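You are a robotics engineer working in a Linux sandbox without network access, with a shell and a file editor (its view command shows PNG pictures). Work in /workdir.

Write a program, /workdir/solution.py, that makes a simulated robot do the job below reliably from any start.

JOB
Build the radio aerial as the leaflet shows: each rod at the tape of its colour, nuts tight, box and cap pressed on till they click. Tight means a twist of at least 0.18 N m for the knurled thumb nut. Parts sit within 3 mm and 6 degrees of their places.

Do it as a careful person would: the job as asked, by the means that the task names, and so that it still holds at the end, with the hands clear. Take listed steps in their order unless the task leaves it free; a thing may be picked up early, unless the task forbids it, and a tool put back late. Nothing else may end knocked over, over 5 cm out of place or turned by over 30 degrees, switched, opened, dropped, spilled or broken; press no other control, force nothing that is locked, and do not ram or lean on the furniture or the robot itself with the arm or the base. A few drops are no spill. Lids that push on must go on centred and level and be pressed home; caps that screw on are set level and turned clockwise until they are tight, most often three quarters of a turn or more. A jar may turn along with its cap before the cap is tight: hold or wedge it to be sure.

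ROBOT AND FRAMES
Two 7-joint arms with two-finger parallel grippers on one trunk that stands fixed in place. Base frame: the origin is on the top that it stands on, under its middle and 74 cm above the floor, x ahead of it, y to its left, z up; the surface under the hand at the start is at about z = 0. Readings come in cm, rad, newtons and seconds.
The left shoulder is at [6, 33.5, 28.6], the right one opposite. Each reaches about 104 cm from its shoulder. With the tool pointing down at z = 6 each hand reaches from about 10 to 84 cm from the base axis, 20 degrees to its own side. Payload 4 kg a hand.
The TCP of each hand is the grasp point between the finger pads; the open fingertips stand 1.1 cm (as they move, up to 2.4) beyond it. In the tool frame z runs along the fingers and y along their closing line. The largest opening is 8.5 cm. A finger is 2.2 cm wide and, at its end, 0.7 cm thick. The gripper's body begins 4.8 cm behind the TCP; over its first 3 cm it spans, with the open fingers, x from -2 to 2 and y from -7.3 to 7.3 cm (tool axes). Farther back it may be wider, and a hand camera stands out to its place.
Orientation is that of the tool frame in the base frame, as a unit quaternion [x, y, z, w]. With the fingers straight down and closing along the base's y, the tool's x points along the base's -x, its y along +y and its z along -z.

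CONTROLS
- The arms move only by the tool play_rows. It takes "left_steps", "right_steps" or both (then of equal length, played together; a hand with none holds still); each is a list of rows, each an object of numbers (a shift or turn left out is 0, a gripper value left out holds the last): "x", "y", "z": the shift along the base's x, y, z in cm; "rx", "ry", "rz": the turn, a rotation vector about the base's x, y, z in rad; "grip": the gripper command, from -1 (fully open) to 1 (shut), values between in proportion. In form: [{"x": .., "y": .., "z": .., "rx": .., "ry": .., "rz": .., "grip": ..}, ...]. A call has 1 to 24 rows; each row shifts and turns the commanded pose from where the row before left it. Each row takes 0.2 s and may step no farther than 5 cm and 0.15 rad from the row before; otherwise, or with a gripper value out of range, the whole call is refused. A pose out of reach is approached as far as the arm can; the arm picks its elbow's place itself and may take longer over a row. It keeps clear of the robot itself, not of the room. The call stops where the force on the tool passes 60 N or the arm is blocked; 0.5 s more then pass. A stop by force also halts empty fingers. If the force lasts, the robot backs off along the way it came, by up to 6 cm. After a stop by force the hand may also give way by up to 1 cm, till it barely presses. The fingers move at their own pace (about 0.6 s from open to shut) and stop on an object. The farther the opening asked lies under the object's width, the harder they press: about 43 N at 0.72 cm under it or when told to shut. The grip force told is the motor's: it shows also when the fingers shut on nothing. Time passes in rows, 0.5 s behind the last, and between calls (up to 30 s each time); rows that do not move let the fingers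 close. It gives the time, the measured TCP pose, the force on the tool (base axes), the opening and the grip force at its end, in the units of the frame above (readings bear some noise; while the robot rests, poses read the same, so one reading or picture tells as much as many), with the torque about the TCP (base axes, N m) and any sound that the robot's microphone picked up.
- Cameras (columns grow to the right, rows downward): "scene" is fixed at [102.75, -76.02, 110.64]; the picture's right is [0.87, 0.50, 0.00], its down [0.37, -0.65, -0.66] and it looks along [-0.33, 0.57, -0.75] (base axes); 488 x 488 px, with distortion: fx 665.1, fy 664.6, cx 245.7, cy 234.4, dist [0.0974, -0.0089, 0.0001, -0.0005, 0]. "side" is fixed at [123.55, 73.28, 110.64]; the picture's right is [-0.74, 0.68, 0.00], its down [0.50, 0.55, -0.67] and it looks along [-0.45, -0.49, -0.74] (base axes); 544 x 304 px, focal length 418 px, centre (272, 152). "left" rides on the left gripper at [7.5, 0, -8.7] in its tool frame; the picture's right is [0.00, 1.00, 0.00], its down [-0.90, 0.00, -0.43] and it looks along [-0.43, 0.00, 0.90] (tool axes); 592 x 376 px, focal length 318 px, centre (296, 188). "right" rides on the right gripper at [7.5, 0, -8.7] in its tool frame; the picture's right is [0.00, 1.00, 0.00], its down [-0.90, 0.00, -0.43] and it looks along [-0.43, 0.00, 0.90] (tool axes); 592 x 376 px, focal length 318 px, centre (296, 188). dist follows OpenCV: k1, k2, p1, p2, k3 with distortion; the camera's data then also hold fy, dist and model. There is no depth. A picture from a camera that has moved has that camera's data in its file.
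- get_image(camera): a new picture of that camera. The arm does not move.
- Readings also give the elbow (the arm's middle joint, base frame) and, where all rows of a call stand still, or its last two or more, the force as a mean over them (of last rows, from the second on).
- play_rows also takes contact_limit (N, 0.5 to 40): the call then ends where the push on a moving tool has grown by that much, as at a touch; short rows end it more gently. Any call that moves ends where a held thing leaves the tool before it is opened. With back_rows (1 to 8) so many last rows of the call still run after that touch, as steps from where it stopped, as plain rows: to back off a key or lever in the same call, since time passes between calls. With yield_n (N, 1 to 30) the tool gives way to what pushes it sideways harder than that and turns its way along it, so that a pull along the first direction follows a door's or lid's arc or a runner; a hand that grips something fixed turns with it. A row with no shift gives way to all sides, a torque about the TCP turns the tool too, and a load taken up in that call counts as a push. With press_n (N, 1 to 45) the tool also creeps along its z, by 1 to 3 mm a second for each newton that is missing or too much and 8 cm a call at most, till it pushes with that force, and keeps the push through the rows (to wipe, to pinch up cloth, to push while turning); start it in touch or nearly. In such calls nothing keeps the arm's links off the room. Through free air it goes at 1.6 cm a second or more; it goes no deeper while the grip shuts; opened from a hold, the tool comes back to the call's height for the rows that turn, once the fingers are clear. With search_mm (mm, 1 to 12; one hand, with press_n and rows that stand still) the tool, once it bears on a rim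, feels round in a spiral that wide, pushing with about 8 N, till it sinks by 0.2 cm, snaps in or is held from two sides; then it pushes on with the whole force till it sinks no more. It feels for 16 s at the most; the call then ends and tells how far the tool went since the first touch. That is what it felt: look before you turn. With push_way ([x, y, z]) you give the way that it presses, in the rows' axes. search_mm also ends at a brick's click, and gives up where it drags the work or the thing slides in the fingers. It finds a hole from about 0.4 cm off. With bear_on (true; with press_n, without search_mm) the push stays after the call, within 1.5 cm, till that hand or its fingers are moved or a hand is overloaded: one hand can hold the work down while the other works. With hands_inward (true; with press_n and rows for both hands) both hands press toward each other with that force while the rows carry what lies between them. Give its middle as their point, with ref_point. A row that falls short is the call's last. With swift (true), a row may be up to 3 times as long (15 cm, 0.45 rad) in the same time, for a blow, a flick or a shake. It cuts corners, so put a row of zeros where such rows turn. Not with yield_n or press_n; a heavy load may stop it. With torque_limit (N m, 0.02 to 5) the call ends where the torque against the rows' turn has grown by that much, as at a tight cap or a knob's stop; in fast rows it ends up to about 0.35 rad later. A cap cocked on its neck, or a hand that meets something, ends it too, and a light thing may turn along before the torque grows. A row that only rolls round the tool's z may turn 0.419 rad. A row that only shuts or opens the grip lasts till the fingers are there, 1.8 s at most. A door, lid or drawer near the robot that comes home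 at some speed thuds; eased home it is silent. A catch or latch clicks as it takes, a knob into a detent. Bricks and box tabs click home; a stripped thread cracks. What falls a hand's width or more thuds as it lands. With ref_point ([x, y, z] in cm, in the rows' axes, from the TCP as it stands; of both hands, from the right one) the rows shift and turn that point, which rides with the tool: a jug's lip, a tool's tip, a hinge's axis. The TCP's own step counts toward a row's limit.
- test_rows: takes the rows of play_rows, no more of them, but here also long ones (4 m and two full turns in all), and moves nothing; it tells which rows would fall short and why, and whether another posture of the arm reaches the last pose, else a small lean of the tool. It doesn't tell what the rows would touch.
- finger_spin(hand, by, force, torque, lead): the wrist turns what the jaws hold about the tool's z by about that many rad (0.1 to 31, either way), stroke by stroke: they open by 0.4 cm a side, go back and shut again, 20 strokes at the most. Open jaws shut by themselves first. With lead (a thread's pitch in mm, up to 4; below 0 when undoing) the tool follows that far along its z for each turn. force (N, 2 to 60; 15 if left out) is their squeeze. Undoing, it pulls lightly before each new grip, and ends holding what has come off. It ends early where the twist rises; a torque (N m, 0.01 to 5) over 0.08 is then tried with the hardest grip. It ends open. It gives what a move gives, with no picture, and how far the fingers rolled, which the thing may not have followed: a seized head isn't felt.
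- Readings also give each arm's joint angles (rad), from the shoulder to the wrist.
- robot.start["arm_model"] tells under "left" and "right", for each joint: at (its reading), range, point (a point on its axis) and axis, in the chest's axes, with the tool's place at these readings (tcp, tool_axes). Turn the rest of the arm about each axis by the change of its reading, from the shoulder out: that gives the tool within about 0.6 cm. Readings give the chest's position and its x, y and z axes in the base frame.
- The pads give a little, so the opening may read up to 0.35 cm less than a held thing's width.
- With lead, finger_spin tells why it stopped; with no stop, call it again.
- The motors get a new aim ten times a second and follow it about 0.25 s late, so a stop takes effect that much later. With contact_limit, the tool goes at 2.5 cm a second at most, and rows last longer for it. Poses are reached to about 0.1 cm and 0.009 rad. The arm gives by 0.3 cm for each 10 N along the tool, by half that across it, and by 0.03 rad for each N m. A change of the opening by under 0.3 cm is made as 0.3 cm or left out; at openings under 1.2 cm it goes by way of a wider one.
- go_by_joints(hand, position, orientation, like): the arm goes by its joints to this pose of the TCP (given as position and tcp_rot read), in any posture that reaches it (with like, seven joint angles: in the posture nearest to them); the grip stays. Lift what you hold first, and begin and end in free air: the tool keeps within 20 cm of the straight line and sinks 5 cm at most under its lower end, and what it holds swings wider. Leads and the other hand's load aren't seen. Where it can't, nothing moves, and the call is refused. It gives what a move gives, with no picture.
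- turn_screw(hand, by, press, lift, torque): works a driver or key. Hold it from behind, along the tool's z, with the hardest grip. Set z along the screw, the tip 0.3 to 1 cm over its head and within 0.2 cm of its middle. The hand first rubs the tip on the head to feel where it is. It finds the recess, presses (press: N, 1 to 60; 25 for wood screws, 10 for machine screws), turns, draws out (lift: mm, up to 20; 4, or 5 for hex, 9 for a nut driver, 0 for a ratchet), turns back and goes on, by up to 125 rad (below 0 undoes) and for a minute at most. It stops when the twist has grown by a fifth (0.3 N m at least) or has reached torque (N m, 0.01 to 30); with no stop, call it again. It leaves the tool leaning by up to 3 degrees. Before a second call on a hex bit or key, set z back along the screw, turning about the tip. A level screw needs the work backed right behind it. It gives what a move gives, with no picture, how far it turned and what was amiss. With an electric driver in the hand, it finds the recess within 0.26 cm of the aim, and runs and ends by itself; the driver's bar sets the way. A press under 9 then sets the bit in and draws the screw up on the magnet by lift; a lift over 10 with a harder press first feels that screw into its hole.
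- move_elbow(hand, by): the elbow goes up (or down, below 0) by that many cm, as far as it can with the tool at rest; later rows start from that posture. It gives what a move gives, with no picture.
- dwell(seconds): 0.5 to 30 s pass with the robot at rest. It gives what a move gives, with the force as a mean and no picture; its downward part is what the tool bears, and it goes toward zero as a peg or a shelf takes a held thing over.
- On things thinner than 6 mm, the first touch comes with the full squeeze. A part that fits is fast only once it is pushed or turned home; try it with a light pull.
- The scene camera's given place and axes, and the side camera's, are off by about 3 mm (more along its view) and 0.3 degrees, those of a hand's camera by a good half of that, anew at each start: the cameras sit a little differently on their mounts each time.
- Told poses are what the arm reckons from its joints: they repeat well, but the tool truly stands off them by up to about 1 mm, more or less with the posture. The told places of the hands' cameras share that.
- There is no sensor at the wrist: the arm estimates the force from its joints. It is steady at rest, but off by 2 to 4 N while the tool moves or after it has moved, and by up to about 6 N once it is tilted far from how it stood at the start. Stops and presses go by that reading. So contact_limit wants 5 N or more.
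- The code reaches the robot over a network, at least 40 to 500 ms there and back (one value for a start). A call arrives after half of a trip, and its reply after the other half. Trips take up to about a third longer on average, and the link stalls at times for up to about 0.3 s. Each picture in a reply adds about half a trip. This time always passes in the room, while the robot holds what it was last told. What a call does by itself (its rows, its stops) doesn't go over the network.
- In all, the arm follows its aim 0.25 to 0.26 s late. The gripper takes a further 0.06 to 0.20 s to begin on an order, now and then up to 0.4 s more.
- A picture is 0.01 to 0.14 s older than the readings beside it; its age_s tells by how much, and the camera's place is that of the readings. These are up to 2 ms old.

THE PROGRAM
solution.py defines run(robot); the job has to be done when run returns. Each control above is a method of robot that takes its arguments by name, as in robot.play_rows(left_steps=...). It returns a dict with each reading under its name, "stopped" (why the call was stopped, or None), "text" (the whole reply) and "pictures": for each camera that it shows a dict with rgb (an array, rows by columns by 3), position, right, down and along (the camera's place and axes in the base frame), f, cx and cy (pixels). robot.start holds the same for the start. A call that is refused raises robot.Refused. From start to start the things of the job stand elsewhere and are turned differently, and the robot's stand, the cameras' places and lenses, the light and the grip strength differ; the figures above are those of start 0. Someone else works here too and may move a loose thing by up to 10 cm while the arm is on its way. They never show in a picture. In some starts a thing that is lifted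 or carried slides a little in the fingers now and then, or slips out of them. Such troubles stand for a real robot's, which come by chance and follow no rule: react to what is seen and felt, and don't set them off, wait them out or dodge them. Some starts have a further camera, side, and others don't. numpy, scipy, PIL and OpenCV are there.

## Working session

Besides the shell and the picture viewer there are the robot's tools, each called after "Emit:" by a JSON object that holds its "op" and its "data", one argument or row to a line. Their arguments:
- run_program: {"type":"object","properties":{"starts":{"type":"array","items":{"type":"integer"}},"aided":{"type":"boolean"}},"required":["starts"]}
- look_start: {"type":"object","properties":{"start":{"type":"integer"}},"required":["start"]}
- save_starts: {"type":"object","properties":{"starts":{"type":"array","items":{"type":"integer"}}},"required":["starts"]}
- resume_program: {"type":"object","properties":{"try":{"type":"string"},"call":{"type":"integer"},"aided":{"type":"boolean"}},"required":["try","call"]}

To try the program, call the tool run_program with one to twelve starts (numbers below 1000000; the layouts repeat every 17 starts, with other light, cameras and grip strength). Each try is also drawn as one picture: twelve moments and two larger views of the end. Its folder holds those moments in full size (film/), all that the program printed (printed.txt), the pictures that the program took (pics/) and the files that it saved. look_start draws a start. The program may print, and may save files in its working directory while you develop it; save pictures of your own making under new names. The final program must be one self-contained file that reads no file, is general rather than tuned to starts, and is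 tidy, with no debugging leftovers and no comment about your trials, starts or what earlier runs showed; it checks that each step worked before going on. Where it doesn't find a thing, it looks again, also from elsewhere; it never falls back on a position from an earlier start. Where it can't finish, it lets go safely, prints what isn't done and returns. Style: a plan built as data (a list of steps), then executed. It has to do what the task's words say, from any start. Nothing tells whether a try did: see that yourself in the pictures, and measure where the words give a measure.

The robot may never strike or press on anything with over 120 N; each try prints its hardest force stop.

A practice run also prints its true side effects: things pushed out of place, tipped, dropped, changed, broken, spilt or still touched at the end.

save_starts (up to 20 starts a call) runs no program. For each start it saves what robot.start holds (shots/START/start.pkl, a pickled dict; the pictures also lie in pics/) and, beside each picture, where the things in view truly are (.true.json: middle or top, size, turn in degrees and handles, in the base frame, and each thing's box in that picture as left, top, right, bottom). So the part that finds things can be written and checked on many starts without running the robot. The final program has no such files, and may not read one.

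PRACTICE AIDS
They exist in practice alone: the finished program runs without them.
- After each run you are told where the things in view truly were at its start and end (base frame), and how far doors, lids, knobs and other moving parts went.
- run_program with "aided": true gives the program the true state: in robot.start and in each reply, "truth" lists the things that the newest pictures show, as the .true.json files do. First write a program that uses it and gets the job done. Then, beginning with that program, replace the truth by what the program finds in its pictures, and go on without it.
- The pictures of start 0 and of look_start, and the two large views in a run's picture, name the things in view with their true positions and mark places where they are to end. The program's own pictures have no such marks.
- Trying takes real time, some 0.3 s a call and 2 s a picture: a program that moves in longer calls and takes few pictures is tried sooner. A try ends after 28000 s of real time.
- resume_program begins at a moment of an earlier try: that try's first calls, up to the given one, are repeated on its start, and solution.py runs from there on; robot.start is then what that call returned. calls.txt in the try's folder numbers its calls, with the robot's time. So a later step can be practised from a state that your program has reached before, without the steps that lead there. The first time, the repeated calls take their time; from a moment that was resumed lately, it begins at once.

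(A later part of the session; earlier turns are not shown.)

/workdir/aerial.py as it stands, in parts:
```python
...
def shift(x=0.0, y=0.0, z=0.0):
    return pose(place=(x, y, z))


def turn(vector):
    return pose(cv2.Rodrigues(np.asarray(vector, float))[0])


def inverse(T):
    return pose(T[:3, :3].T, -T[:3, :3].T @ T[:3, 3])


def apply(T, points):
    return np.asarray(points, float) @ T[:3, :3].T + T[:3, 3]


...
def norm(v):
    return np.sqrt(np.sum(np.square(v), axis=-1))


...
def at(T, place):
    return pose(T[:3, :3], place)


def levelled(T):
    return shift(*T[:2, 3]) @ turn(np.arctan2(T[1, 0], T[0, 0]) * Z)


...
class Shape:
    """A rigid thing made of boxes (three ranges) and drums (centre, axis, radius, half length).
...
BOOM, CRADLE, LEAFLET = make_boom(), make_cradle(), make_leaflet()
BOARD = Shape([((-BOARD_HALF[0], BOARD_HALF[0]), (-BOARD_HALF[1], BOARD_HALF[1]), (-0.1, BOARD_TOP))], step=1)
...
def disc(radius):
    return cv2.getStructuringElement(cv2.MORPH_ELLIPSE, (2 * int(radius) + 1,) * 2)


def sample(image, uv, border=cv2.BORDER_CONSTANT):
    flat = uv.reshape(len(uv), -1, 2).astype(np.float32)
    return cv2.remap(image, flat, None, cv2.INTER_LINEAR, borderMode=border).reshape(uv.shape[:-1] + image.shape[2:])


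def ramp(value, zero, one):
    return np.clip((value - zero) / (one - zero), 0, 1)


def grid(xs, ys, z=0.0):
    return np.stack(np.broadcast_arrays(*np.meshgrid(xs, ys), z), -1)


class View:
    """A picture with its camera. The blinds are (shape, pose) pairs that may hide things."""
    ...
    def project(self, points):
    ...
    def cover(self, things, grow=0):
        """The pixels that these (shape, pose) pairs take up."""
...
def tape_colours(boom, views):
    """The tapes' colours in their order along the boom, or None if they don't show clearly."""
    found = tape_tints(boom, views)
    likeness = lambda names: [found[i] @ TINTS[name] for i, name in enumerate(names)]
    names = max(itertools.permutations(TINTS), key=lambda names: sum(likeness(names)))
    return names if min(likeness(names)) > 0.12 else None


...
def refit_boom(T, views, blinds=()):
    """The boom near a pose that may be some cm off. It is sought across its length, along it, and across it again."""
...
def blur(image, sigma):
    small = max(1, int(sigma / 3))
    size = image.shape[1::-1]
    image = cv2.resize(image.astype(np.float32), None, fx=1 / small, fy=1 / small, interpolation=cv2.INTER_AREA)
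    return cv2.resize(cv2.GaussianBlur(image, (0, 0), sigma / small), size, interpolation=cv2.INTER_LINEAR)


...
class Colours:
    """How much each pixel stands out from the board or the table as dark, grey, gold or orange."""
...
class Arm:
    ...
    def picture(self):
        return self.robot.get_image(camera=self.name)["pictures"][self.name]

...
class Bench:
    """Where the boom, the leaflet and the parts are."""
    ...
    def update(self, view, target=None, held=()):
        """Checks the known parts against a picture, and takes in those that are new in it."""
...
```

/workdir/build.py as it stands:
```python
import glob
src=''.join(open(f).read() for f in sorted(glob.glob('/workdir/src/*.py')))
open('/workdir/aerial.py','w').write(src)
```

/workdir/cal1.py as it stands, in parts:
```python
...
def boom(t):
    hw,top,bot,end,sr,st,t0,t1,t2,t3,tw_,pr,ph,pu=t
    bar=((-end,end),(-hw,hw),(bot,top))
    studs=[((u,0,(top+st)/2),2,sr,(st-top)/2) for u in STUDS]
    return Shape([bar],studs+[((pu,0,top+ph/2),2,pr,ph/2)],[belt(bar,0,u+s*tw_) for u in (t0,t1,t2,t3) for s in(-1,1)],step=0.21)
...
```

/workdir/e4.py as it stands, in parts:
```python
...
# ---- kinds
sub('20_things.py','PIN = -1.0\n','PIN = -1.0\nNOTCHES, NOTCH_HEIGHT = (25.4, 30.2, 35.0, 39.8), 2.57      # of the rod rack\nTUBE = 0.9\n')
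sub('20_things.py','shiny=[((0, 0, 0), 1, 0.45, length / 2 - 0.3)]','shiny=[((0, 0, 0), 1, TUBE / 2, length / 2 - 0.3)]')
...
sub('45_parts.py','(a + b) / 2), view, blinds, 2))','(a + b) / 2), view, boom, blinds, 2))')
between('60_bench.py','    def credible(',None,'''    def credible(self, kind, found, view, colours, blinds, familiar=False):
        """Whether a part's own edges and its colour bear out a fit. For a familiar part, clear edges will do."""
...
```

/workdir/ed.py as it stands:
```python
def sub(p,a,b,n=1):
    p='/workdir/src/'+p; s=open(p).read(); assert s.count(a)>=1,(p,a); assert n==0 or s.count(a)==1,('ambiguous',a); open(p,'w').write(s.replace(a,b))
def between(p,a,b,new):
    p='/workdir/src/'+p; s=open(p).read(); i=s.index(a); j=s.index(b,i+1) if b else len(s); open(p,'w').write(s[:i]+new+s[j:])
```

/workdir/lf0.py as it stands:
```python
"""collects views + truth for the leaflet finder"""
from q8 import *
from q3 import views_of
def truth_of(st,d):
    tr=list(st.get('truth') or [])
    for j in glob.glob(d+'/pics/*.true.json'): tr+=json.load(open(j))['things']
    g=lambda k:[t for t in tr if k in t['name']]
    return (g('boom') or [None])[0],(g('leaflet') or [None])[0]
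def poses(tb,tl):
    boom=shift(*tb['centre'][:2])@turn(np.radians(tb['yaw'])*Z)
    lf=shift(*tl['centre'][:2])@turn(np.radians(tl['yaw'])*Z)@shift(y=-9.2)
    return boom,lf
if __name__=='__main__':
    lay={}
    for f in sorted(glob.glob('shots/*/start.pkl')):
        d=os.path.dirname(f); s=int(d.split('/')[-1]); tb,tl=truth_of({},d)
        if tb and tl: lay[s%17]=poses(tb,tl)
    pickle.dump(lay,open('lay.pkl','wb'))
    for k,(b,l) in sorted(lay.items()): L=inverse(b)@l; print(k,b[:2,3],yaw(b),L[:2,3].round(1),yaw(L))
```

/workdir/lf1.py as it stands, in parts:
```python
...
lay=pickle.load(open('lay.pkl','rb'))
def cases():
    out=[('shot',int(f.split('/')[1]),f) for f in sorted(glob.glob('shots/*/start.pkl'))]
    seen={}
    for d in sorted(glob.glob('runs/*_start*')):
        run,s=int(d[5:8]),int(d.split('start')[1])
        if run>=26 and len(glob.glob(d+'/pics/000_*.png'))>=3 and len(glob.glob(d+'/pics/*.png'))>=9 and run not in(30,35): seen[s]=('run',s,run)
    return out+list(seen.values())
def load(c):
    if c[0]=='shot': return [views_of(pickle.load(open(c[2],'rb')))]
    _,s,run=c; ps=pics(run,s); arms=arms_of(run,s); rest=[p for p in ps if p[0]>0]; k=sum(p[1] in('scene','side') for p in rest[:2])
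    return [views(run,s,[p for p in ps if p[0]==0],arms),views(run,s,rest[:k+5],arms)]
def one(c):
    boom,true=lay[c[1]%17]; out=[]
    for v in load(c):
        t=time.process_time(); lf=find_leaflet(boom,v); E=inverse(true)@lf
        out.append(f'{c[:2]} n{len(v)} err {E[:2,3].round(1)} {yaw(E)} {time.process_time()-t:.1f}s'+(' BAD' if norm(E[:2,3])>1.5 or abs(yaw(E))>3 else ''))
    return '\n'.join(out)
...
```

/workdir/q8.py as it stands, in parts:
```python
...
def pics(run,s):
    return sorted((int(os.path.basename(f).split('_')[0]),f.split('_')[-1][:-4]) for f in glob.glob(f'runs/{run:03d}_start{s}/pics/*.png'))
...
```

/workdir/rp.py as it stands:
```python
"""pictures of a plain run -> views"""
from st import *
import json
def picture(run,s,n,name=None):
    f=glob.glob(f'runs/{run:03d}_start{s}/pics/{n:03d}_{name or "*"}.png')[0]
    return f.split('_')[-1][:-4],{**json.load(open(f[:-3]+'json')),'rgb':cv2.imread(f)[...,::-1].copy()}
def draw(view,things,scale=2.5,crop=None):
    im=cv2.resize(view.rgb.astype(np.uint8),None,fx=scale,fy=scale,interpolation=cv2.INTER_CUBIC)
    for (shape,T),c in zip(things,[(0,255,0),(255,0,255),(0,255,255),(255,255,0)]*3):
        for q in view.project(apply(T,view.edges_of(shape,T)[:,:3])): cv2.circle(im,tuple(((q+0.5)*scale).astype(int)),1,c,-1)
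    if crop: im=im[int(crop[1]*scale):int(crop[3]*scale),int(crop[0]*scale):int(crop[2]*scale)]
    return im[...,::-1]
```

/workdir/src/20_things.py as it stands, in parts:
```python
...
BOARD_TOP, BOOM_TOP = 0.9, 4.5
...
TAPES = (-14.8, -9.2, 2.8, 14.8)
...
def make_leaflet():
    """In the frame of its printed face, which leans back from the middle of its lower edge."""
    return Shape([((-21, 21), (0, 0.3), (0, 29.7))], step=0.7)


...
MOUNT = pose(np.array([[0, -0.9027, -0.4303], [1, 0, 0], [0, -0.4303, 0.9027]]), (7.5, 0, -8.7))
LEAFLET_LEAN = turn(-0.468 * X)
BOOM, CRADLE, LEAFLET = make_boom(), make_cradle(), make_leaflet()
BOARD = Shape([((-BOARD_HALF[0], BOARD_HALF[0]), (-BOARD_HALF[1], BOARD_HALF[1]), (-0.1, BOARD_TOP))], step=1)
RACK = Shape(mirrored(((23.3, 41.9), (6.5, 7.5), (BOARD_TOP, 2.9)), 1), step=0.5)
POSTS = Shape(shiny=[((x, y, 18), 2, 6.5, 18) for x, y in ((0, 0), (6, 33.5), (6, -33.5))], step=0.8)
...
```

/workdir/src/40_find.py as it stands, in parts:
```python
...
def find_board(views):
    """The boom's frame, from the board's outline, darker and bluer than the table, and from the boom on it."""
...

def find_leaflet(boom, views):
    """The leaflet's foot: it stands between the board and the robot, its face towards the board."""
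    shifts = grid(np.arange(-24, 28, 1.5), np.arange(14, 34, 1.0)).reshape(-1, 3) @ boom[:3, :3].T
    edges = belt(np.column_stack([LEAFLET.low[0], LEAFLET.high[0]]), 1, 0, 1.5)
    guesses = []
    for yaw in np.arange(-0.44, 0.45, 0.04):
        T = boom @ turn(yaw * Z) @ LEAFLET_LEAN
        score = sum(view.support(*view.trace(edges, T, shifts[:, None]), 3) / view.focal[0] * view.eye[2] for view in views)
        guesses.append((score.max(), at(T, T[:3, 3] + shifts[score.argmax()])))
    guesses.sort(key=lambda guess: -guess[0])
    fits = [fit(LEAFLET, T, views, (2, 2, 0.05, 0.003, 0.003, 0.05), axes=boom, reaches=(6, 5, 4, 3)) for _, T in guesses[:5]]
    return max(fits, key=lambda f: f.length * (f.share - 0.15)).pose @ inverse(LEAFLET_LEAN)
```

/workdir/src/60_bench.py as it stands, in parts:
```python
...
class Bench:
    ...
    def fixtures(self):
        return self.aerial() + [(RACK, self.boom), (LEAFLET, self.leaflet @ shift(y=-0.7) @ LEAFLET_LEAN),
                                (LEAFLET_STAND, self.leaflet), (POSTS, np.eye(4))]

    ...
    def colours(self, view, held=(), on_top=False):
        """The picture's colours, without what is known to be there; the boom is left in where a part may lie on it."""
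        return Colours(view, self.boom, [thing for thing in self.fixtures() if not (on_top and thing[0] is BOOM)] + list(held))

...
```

View /workdir/view/a.png

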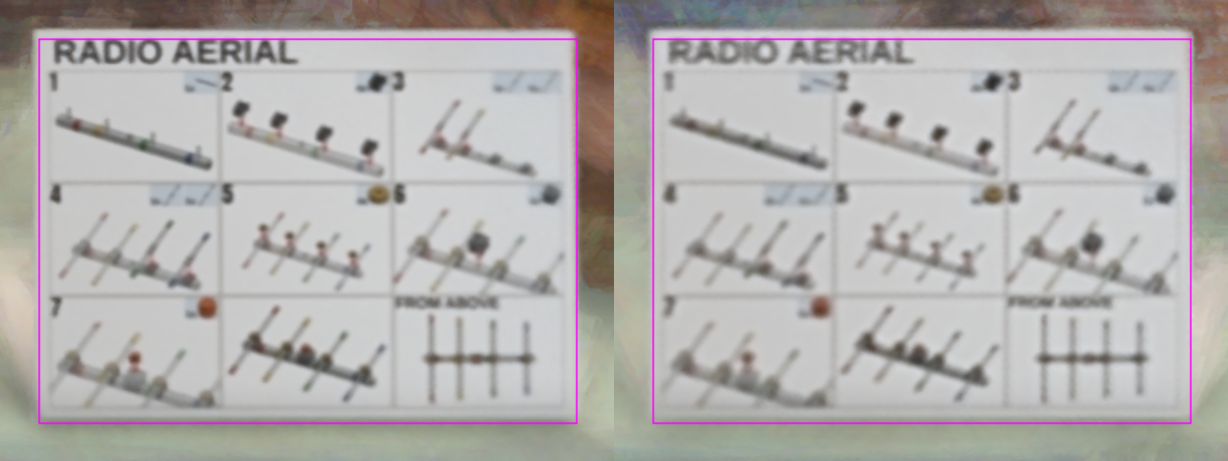

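```bash
cd /workdir; grep -n "LEAFLET" src/*.py *.py | grep -v "^aerial\|^solution\|^lf" | cut -c1-170; cat > e.py <<'E'
from ed import *
between('40_find.py','def find_leaflet',None,'''def find_leaflet(boom, views):
    """The leaflet's foot, from the strokes of its print. It stands between the board and the robot, its face towards the board."""
    strokes = np.vstack([np.linspace((a, 0, b), (c, 0, d), 3 + int(abs(c - a))) for a, b, c, d in LEAFLET_PRINT])
    inks = []
    for view in views:
        light, scale = np.log(view.rgb.mean(-1) + 12), min(view.scale(apply(boom, (0, 25, 10))), 12)
        inks.append(np.clip(blur(light, 1.5 * scale) - blur(light, 0.35 * scale), -0.06, 0.12))
    found = boom @ shift(2, 24)
    for xs, ys, yaws in ((np.arange(-26, 27, 1.0), np.arange(-9, 10, 0.7), np.arange(-9, 10) * 0.05),
                         (np.arange(-4, 5) * 0.25, np.arange(-4, 5) * 0.25, np.arange(-4, 5) * 0.012)):
        shifts, guesses = grid(xs, ys).reshape(-1, 1, 3) @ boom[:3, :3].T, []
        for yaw in yaws:
            T = found @ turn(yaw * Z)
            points = apply(T @ LEAFLET_LEAN, strokes) + shifts
            score = sum(sample(ink, view.project(points)).sum(-1) for view, ink in zip(views, inks))
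            guesses.append((score.max(), at(T, T[:3, 3] + shifts[score.argmax(), 0])))
        _, found = max(guesses, key=lambda guess: guess[0])
    return found
''')
sub('20_things.py','''    return Shape([((-21, 21), (0, 0.3), (0, 29.7))], step=0.7)''','''    return Shape([((-21.4, 21.4), (-0.4, 0.4), (0, 31))], step=0.7)''')
sub('20_things.py','''LEAFLET_LEAN = turn(-0.468 * X)
''','''LEAFLET_LEAN = turn(-0.52 * X)
LEAFLET_PRINT = [   # its boldest strokes and dots, each from (along, up) to (along, up)
    (-19.7, 29.0, -0.8, 29.0), (-19.5, 23.6, -7.6, 20.2), (-6.1, 23.1, 5.8, 19.6), (9.8, 22.0, 17.8, 19.7),
    (-18.2, 13.8, -8.6, 10.9), (-4.1, 14.2, 4.1, 11.8), (8.0, 13.8, 19.3, 10.5), (6.9, 9.4, 14.9, 9.4),
    (-19.4, 4.8, -7.2, 1.5), (-4.9, 6.5, 5.2, 3.2), (9.1, 5.1, 17.8, 5.1), (-5.2, 24.6, 4.9, 21.5),
    (5.3, 26.6, 5.7, 26.6), (5.4, 17.9, 5.8, 17.9), (18.8, 17.9, 19.2, 17.9), (-8.1, 9.1, -7.7, 9.1), (13.1, 14.1, 13.5, 14.1)]
''')
sub('60_bench.py','self.leaflet @ shift(y=-0.7) @ LEAFLET_LEAN','self.leaflet @ LEAFLET_LEAN')
E
python3 e.py; python3 build.py; sed -i 's/E=inverse(true)@lf/E=inverse(true@shift(y=-0.55))@lf/' lf1.py; export OMP_NUM_THREADS=1 OPENBLAS_NUM_THREADS=1; time timeout 560 python3 lf1.py > lf1.out; grep -c . lf1.out; grep BAD lf1.out; tail -12 lf1.out
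```

```text
src/20_things.py:93:LEAFLET_LEAN = turn(-0.468 * X)
src/20_things.py:94:BOOM, CRADLE, LEAFLET = make_boom(), make_cradle(), make_leaflet()
src/20_things.py:98:LEAFLET_STAND = Shape([((-21, 21), (0, 19.3), (0, 0.3)), ((-16, 16), (9, 19.3), (0, 17))], step=1)
src/40_find.py:68:    edges = belt(np.column_stack([LEAFLET.low[0], LEAFLET.high[0]]), 1, 0, 1.5)
src/40_find.py:71:        T = boom @ turn(yaw * Z) @ LEAFLET_LEAN
src/40_find.py:75:    fits = [fit(LEAFLET, T, views, (2, 2, 0.05, 0.003, 0.003, 0.05), axes=boom, reaches=(6, 5, 4, 3)) for _, T in guesses[:5]]
src/40_find.py:76:    return max(fits, key=lambda f: f.length * (f.share - 0.15)).pose @ inverse(LEAFLET_LEAN)
src/60_bench.py:22:        return self.aerial() + [(RACK, self.boom), (LEAFLET, self.leaflet @ shift(y=-0.7) @ LEAFLET_LEAN),
src/60_bench.py:23:                                (LEAFLET_STAND, self.leaflet), (POSTS, np.eye(4))]
vt.py:35:    return [(BOOM,B),(CRADLE,B),(RACK,B),(LEAFLET,L@LEAFLET_LEAN),(LEAFLET_STAND,L)]+[(RODS[c].shape,B@shift(u,0,2.6)) for c,u in(('yellow',25.4),('blue',30.2),(
165
('shot', 1037) n4 err [1.3 1.1] 0.3 1.1s BAD
('run', 83) n4 err [-0.  -0.1] 0.2 1.1s
('run', 83) n7 err [-0.3  0.1] 0.2 1.7s
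('run', 84) n4 err [-0.2 -0.3] 0.6 1.0s
('run', 84) n7 err [ 0.1 -0.5] 1.3 1.7s
('run', 86) n4 err [-0.2 -0.3] -0.3 1.1s
('run', 86) n7 err [-0.2 -0.3] 0.4 1.8s
('run', 92) n4 err [-0.3 -0.3] 0.7 1.1s
('run', 92) n7 err [ 0.2 -0.3] 0.7 1.8s
('run', 93) n4 err [0.4 0. ] 0.7 1.1s
('run', 93) n7 err [0.2 0. ] 0.7 1.9s
('run', 97) n4 err [-0.2  0.1] -2.6 1.1s
('run', 97) n7 err [-0.2 -0.4] -0.4 1.7s
real	2m31.234s
user	4m5.176s
sys	0m49.788s
```

```bash
cd /workdir; python3 - <<'E'
import re,numpy as np
for tag in('n4','n7'):
    e=np.array([[float(x) for x in re.search(r'err \[\s*(\S+)\s+(\S+?)\s*\] (\S+)',l).groups()] for l in open('lf1.out') if f' {tag} ' in l])
    print(tag,len(e),e.mean(0).round(2),e.std(0).round(2),np.abs(e).max(0))
E
cat > q9.py <<'E'
from q8 import *
ps=[p for p in pics(37,81) if 478<p[0]<712]
sel=[]
for n,name in ps:
    v=View(picture(37,81,n,name)[1])
    if v.eye[2]<29: sel.append((n,name,v))
print([(n,name[0],round(v.eye[2])) for n,name,v in sel])
sel=[s for s in sel if s[2].eye[2]<26.5][:12]
ims=[]
for n,name,v in sel:
    im=cv2.resize(v.rgb[...,::-1].astype(np.uint8),None,fx=0.7,fy=0.7); cv2.putText(im,f'{n}{name[0]} {v.eye[2]:.0f}',(2,16),0,0.6,(255,0,255),2); ims.append(im)
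while len(ims)%4: ims.append(0*ims[0])
cv2.imwrite('view/a.png',np.vstack([np.hstack(ims[i:i+4]) for i in range(0,len(ims),4)]))
E
python3 q9.py
```

```text
n4 124 [ 0.08 -0.2   0.11] [0.36 0.34 0.61] [1.3 1.2 2.6]
n7 41 [ 0.09 -0.23  0.28] [0.3  0.29 0.57] [1.  0.8 1.6]
[(480, 'l', 29), (483, 'l', 29), (486, 'l', 29), (489, 'l', 27), (492, 'l', 27), (495, 'l', 26), (574, 'l', 29), (577, 'l', 29), (580, 'l', 29), (583, 'l', 26), (661, 'l', 29), (664, 'l', 29), (667, 'l', 29), (670, 'l', 29), (673, 'l', 27), (676, 'l', 27), (679, 'l', 26), (684, 'r', 24), (694, 'r', 25)]
```

View /workdir/view/a.png

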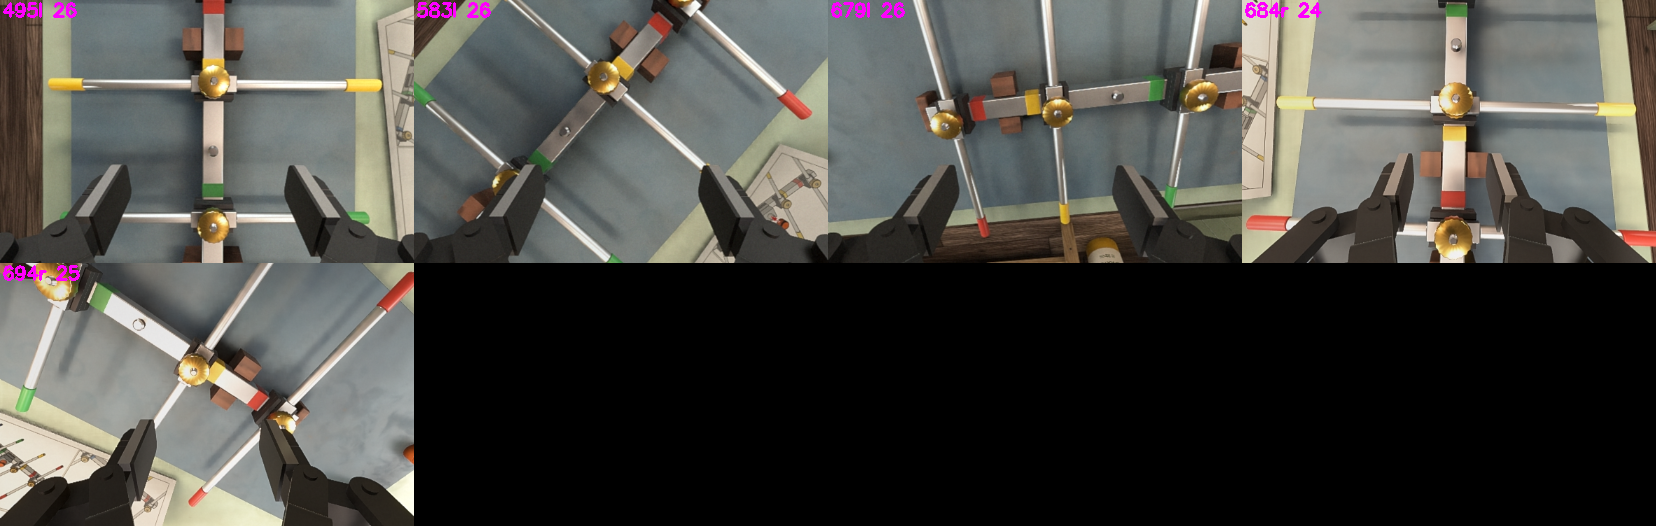

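```bash
cd /workdir; cat > e.py <<'E'
from ed import *
sub('60_bench.py','''        """The picture's colours, without what is known to be there; the boom is left in where a part may lie on it."""
        return Colours(view, self.boom, [thing for thing in self.fixtures() if not (on_top and thing[0] is BOOM)] + list(held))''',
'''        """The picture's colours, without what is known to be there; where a part may lie on the boom, its bare metal is left in."""
        return Colours(view, self.boom, [(TAPED if on_top and shape is BOOM else shape, T) for shape, T in self.fixtures()] + list(held))''')
sub('20_things.py','''RACK = Shape(''','''TAPED = Shape([((u - 0.7, u + 0.7), (-1, 1), (2.55, BOOM_TOP)) for u in TAPES])
RACK = Shape(''')
sub('40_find.py','''    found = boom @ shift(2, 24)''','''    found = boom @ shift(2, 24)''')
E
python3 e.py; python3 build.py; cat > lf7.py <<'E'
from lf1 import *
def one(c):
    boom,true=lay[c[1]%17]; out=[]
    for v in load(c):
        v=[x for x in v if x.size[0]==488 or x.blinds]
        s=''
        if len(v)==3 and c[0]=='shot' and c[1]>=1000 and c[1]<1040:
            T=find_board(v)
            if T is None: s='board NONE BAD'
            else: E=inverse(boom)@T; s=f'board {E[:2,3].round(1)} {yaw(E)}'+(' BAD' if norm(E[:2,3])>0.8 or abs(yaw(E))>1 else '')
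        lf=find_leaflet(boom,v); E=inverse(true@shift(y=-0.55))@lf
        out.append(f'{c[:2]} n{len(v)} err {E[:2,3].round(1)} {yaw(E)} '+(' BAD' if norm(E[:2,3])>1.5 or abs(yaw(E))>3 else '')+' '+s)
    return '\n'.join(out)
if __name__=='__main__':
    with mp.Pool(2) as p:
        for r in p.imap(one,cases()): print(r,flush=True)
E
python3 - <<'E'
import pickle,glob,numpy as np
from collections import Counter
print(Counter(tuple((k,np.asarray(p['rgb']).shape[:2]) for k,p in sorted(pickle.load(open(f,'rb'))['pictures'].items())) for f in glob.glob('/workdir/shots/*/start.pkl')))
E
export OMP_NUM_THREADS=1 OPENBLAS_NUM_THREADS=1; time timeout 570 python3 lf7.py > lf7.out; grep -c . lf7.out; grep BAD lf7.out
```

```text
Counter({(('left', (376, 592)), ('right', (376, 592)), ('scene', (488, 488)), ('side', (304, 544))): 83})
165
('shot', 1020) n3 err [-0.9 -2.2] 0.3  BAD board [0.1 0. ] -0.0
('shot', 1035) n3 err [ 1.4 -0.4] 0.2  BAD board [0.  0.2] 0.4
('shot', 1037) n3 err [1.8 1.6] 1.7  BAD board [ 0.1 -0.1] 0.0
('shot', 1043) n3 err [ 0.4 -1.6] -0.4  BAD 
('shot', 1048) n3 err [ 0. -1.] 3.6  BAD 
('shot', 1049) n3 err [-0.4 -2. ] 0.3  BAD 
('shot', 17) n3 err [1.3 0.7] 3.2  BAD 
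('run', 51) n6 err [-27.6  -2.2] 1.7  BAD 
('run', 59) n6 err [-28.4  -1.7] -5.0  BAD 
('run', 61) n6 err [-26.9  -3.4] 0.4  BAD 
('run', 62) n6 err [-25.   -2.4] 0.0  BAD 
('run', 68) n6 err [-27.9  -2.4] 1.0  BAD 
('run', 70) n3 err [-1.8 -2. ] 0.2  BAD 
('run', 70) n6 err [-1.6 -1.8] 1.6  BAD 
('run', 72) n6 err [-22.1  -2.2] -0.6  BAD 
('run', 73) n3 err [-0.3 -1.6] 1.1  BAD 
('run', 76) n3 err [-1.7 -1.2] -3.6  BAD 
('run', 76) n6 err [-0.8 -2. ] 1.4  BAD 
('run', 78) n6 err [-23.9  -3.7] -1.0  BAD 
('run', 80) n3 err [-0.4 -2.2] 1.0  BAD 
('run', 80) n6 err [-0.1 -2.2] 1.7  BAD 
('run', 97) n3 err [0.8 1.3] 1.0  BAD 
real	5m4.978s
user	8m59.038s
sys	1m0.678s
```

```bash
cd /workdir; cat > e.py <<'E'
from ed import *
between('40_find.py','def find_leaflet','    found = boom @ shift(2, 24)','''def ink(view, boom):
    """How much each pixel off the board stands out as part of a thin, dark stroke."""
    scale = min(view.scale(apply(boom, (0, 25, 10))), 12)
    light = blur(np.log(view.rgb.mean(-1) + 12), 0.25 * scale)
    stroke = ramp(cv2.morphologyEx(light, cv2.MORPH_BLACKHAT, disc(1.2 * scale)), 0.04, 0.25)
    return (stroke - blur(stroke, 1.5 * scale)) * ~view.cover([(BOARD, boom)] + view.blinds, 3)


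def find_leaflet(boom, views):
    """The leaflet's foot, from the strokes of its print. It stands between the board and the robot, its face towards the board."""
    strokes = np.vstack([np.linspace((a, 0, b), (c, 0, d), 3 + int(abs(c - a))) for a, b, c, d in LEAFLET_PRINT])
    inks = [ink(view, boom) for view in views]
''')
sub('40_find.py','sum(sample(ink, view.project(points)).sum(-1) for view, ink in zip(views, inks))','sum(sample(inked, view.project(points)).sum(-1) for view, inked in zip(views, inks))')
E
python3 e.py; python3 build.py; sed -i "s/if len(v)==3 and/if 0 and/" lf7.py; export OMP_NUM_THREADS=1 OPENBLAS_NUM_THREADS=1; time timeout 570 python3 lf7.py > lf7.out; grep -c . lf7.out; grep BAD lf7.out;  python3 lf1.py > lf1.out; echo with side; grep BAD lf1.out
```

```text
165
('shot', 1020) n3 err [-0.9 -1.9] 0.3  BAD 
('shot', 1021) n3 err [ 0.8 -1.7] -0.3  BAD 
('shot', 1037) n3 err [1.8 1.6] 1.7  BAD 
('shot', 1043) n3 err [ 0.2 -1.6] -0.5  BAD 
('shot', 1049) n3 err [-0.4 -2. ] 0.2  BAD 
('run', 70) n3 err [-1.6 -1.8] 0.9  BAD 
('run', 70) n6 err [-1.8 -1.5] 0.9  BAD 
('run', 73) n3 err [-0.3 -1.6] 0.4  BAD 
('run', 76) n3 err [-1.9 -0.9] -4.3  BAD 
('run', 76) n6 err [-1. -2.] 0.7  BAD 
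('run', 80) n3 err [-0.4 -2.2] 1.0  BAD 
('run', 80) n6 err [-0.4 -2.2] 1.0  BAD 
with side
('shot', 1037) n4 err [1.3 1.1] 0.3 1.1s BAD
('shot', 1041) n4 err [1.5 0.5] 1.6 1.1s BAD
real	2m15.485s
user	3m42.019s
sys	0m42.566s
```

```bash
cd /workdir; cat > sv1.py <<'E'
from lf1 import *
def one(c):
    true,_=lay[c[1]%17]; v=load(c)[1]; k=len(v)-5
    rough=true@shift(0.5,-0.7)
    boom=levelled(refit_boom(rough,v[k:],[(CRADLE,rough)]).pose); E=inverse(true)@boom
    b=Bench(boom,find_leaflet(boom,v)); tc=tape_colours(boom,v[k:])
    for x in v[k:]: b.update(x)
    n=Counter(p.kind.name for p in b.loose); odd={k:n[k] for k,w in dict(saddle=4,rod=4,nut=4,box=1,cap=1).items() if n[k]!=w}
    return f"{c[1]} L{c[1]%17} boom {E[:2,3].round(1)} {yaw(E)} {''.join(t[0] for t in tc or '')} {odd or ''} "+(str([(p.kind.name,apply(inverse(boom),p.place).round().tolist()) for p in b.loose if p.kind.name in odd and n[p.kind.name]>p.kind.count and p.kind.name!='rod']) if odd else '')
if __name__=='__main__':
    with mp.Pool(2) as p:
        for r in p.imap(one,[c for c in cases() if c[0]=='run']): print(r,flush=True)
E
export OMP_NUM_THREADS=1 OPENBLAS_NUM_THREADS=1; time timeout 575 python3 sv1.py > sv1.out; cut -c1-230 sv1.out
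```

```text
50 L16 boom [-0.1  0.1] -0.0 rygb  
51 L0 boom [0. 0.] -0.0 rygb  
52 L1 boom [-0.   0.1] 0.0 rygb  
53 L2 boom [0.2 0.2] -0.1 rygb  
55 L4 boom [-0.1  0.2] 0.0 rygb  
56 L5 boom [ 0.2 -0.1] -0.0 rygb  
57 L6 boom [-0.  0.] -0.1 rygb  
58 L7 boom [0.2 0. ] -0.0 rygb  
59 L8 boom [-0.  -0.1] -0.2 rygb  
60 L9 boom [-0.  -0.1] -0.0 rygb  
61 L10 boom [-0. -0.] -0.1 rygb {'saddle': 3} []
62 L11 boom [-0. -0.] -0.1 rygb  
63 L12 boom [-0.1  0. ] -0.0 rygb  
64 L13 boom [0.  0.1] -0.1 rygb  
65 L14 boom [-0.1  0. ] -0.1 rygb  
66 L15 boom [0.1 0.1] -0.1 rygb  
67 L16 boom [ 0.1 -0. ] -0.0 rygb  
68 L0 boom [-0. -0.] -0.1 rygb {'box': 0} []
69 L1 boom [ 0. -0.] -0.0 rygb  
70 L2 boom [ 0.1 -0. ] -0.2 rygb  
71 L3 boom [-0.1 -0.1] -0.1 rygb  
72 L4 boom [ 0. -0.] -0.1 rygb {'box': 0} []
73 L5 boom [ 0.2 -0.1] 0.0 rygb  
74 L6 boom [-0. -0.] -0.1 rygb  
75 L7 boom [0. 0.] -0.1 rygb  
76 L8 boom [-0.1  0.1] -0.2 rygb  
77 L9 boom [ 0. -0.] -0.0 rygb  
78 L10 boom [-0.1  0. ] -0.0 rygb  
80 L12 boom [-0.1 -0. ] -0.1 rygb  
1033 L13 boom [0.1 0. ] -0.1 rygb  
1034 L14 boom [-0.1 -0. ] -0.3 rygb  
1045 L8 boom [ 0.1 -0.1] -0.0 rygb  
1051 L14 boom [0.  0.1] -0.0 rygb  
81 L13 boom [-0.1  0.1] 0.0 rygb  
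82 L14 boom [0.1 0. ] -0.1 rygb  
83 L15 boom [ 0.2 -0. ] 0.1 rygb  
84 L16 boom [ 0.1 -0. ] -0.1 rygb  
86 L1 boom [ 0.  -0.1] -0.0 rygb  
92 L7 boom [0.  0.1] -0.1 rygb  
93 L8 boom [-0.   0.1] -0.0 rygb  
97 L12 boom [-0.1  0. ] -0.1 rygb {'saddle': 5} [('saddle', [-32.0, 2.0, 2.0]), ('saddle', [-15.0, -5.0, 2.0]), ('saddle', [-23.0, 31.0, 1.0]), ('saddle', [-13.0, -16.0, 2.0]), ('saddle', [-15.0, -3.0, 2.0])]
real	6m15.898s
user	12m5.734s
sys	0m3.778s
```

```bash
cd /workdir && python3 build.py && cp aerial.py solution.py && cp aerial.py versions/v38.py && wc -l solution.py && python3 -m pyflakes solution.py 2>&1 | head; python3 -c "import ast;ast.parse(open('solution.py').read())"
```

```text
2090 solution.py
python3.13: No module named pyflakes
```

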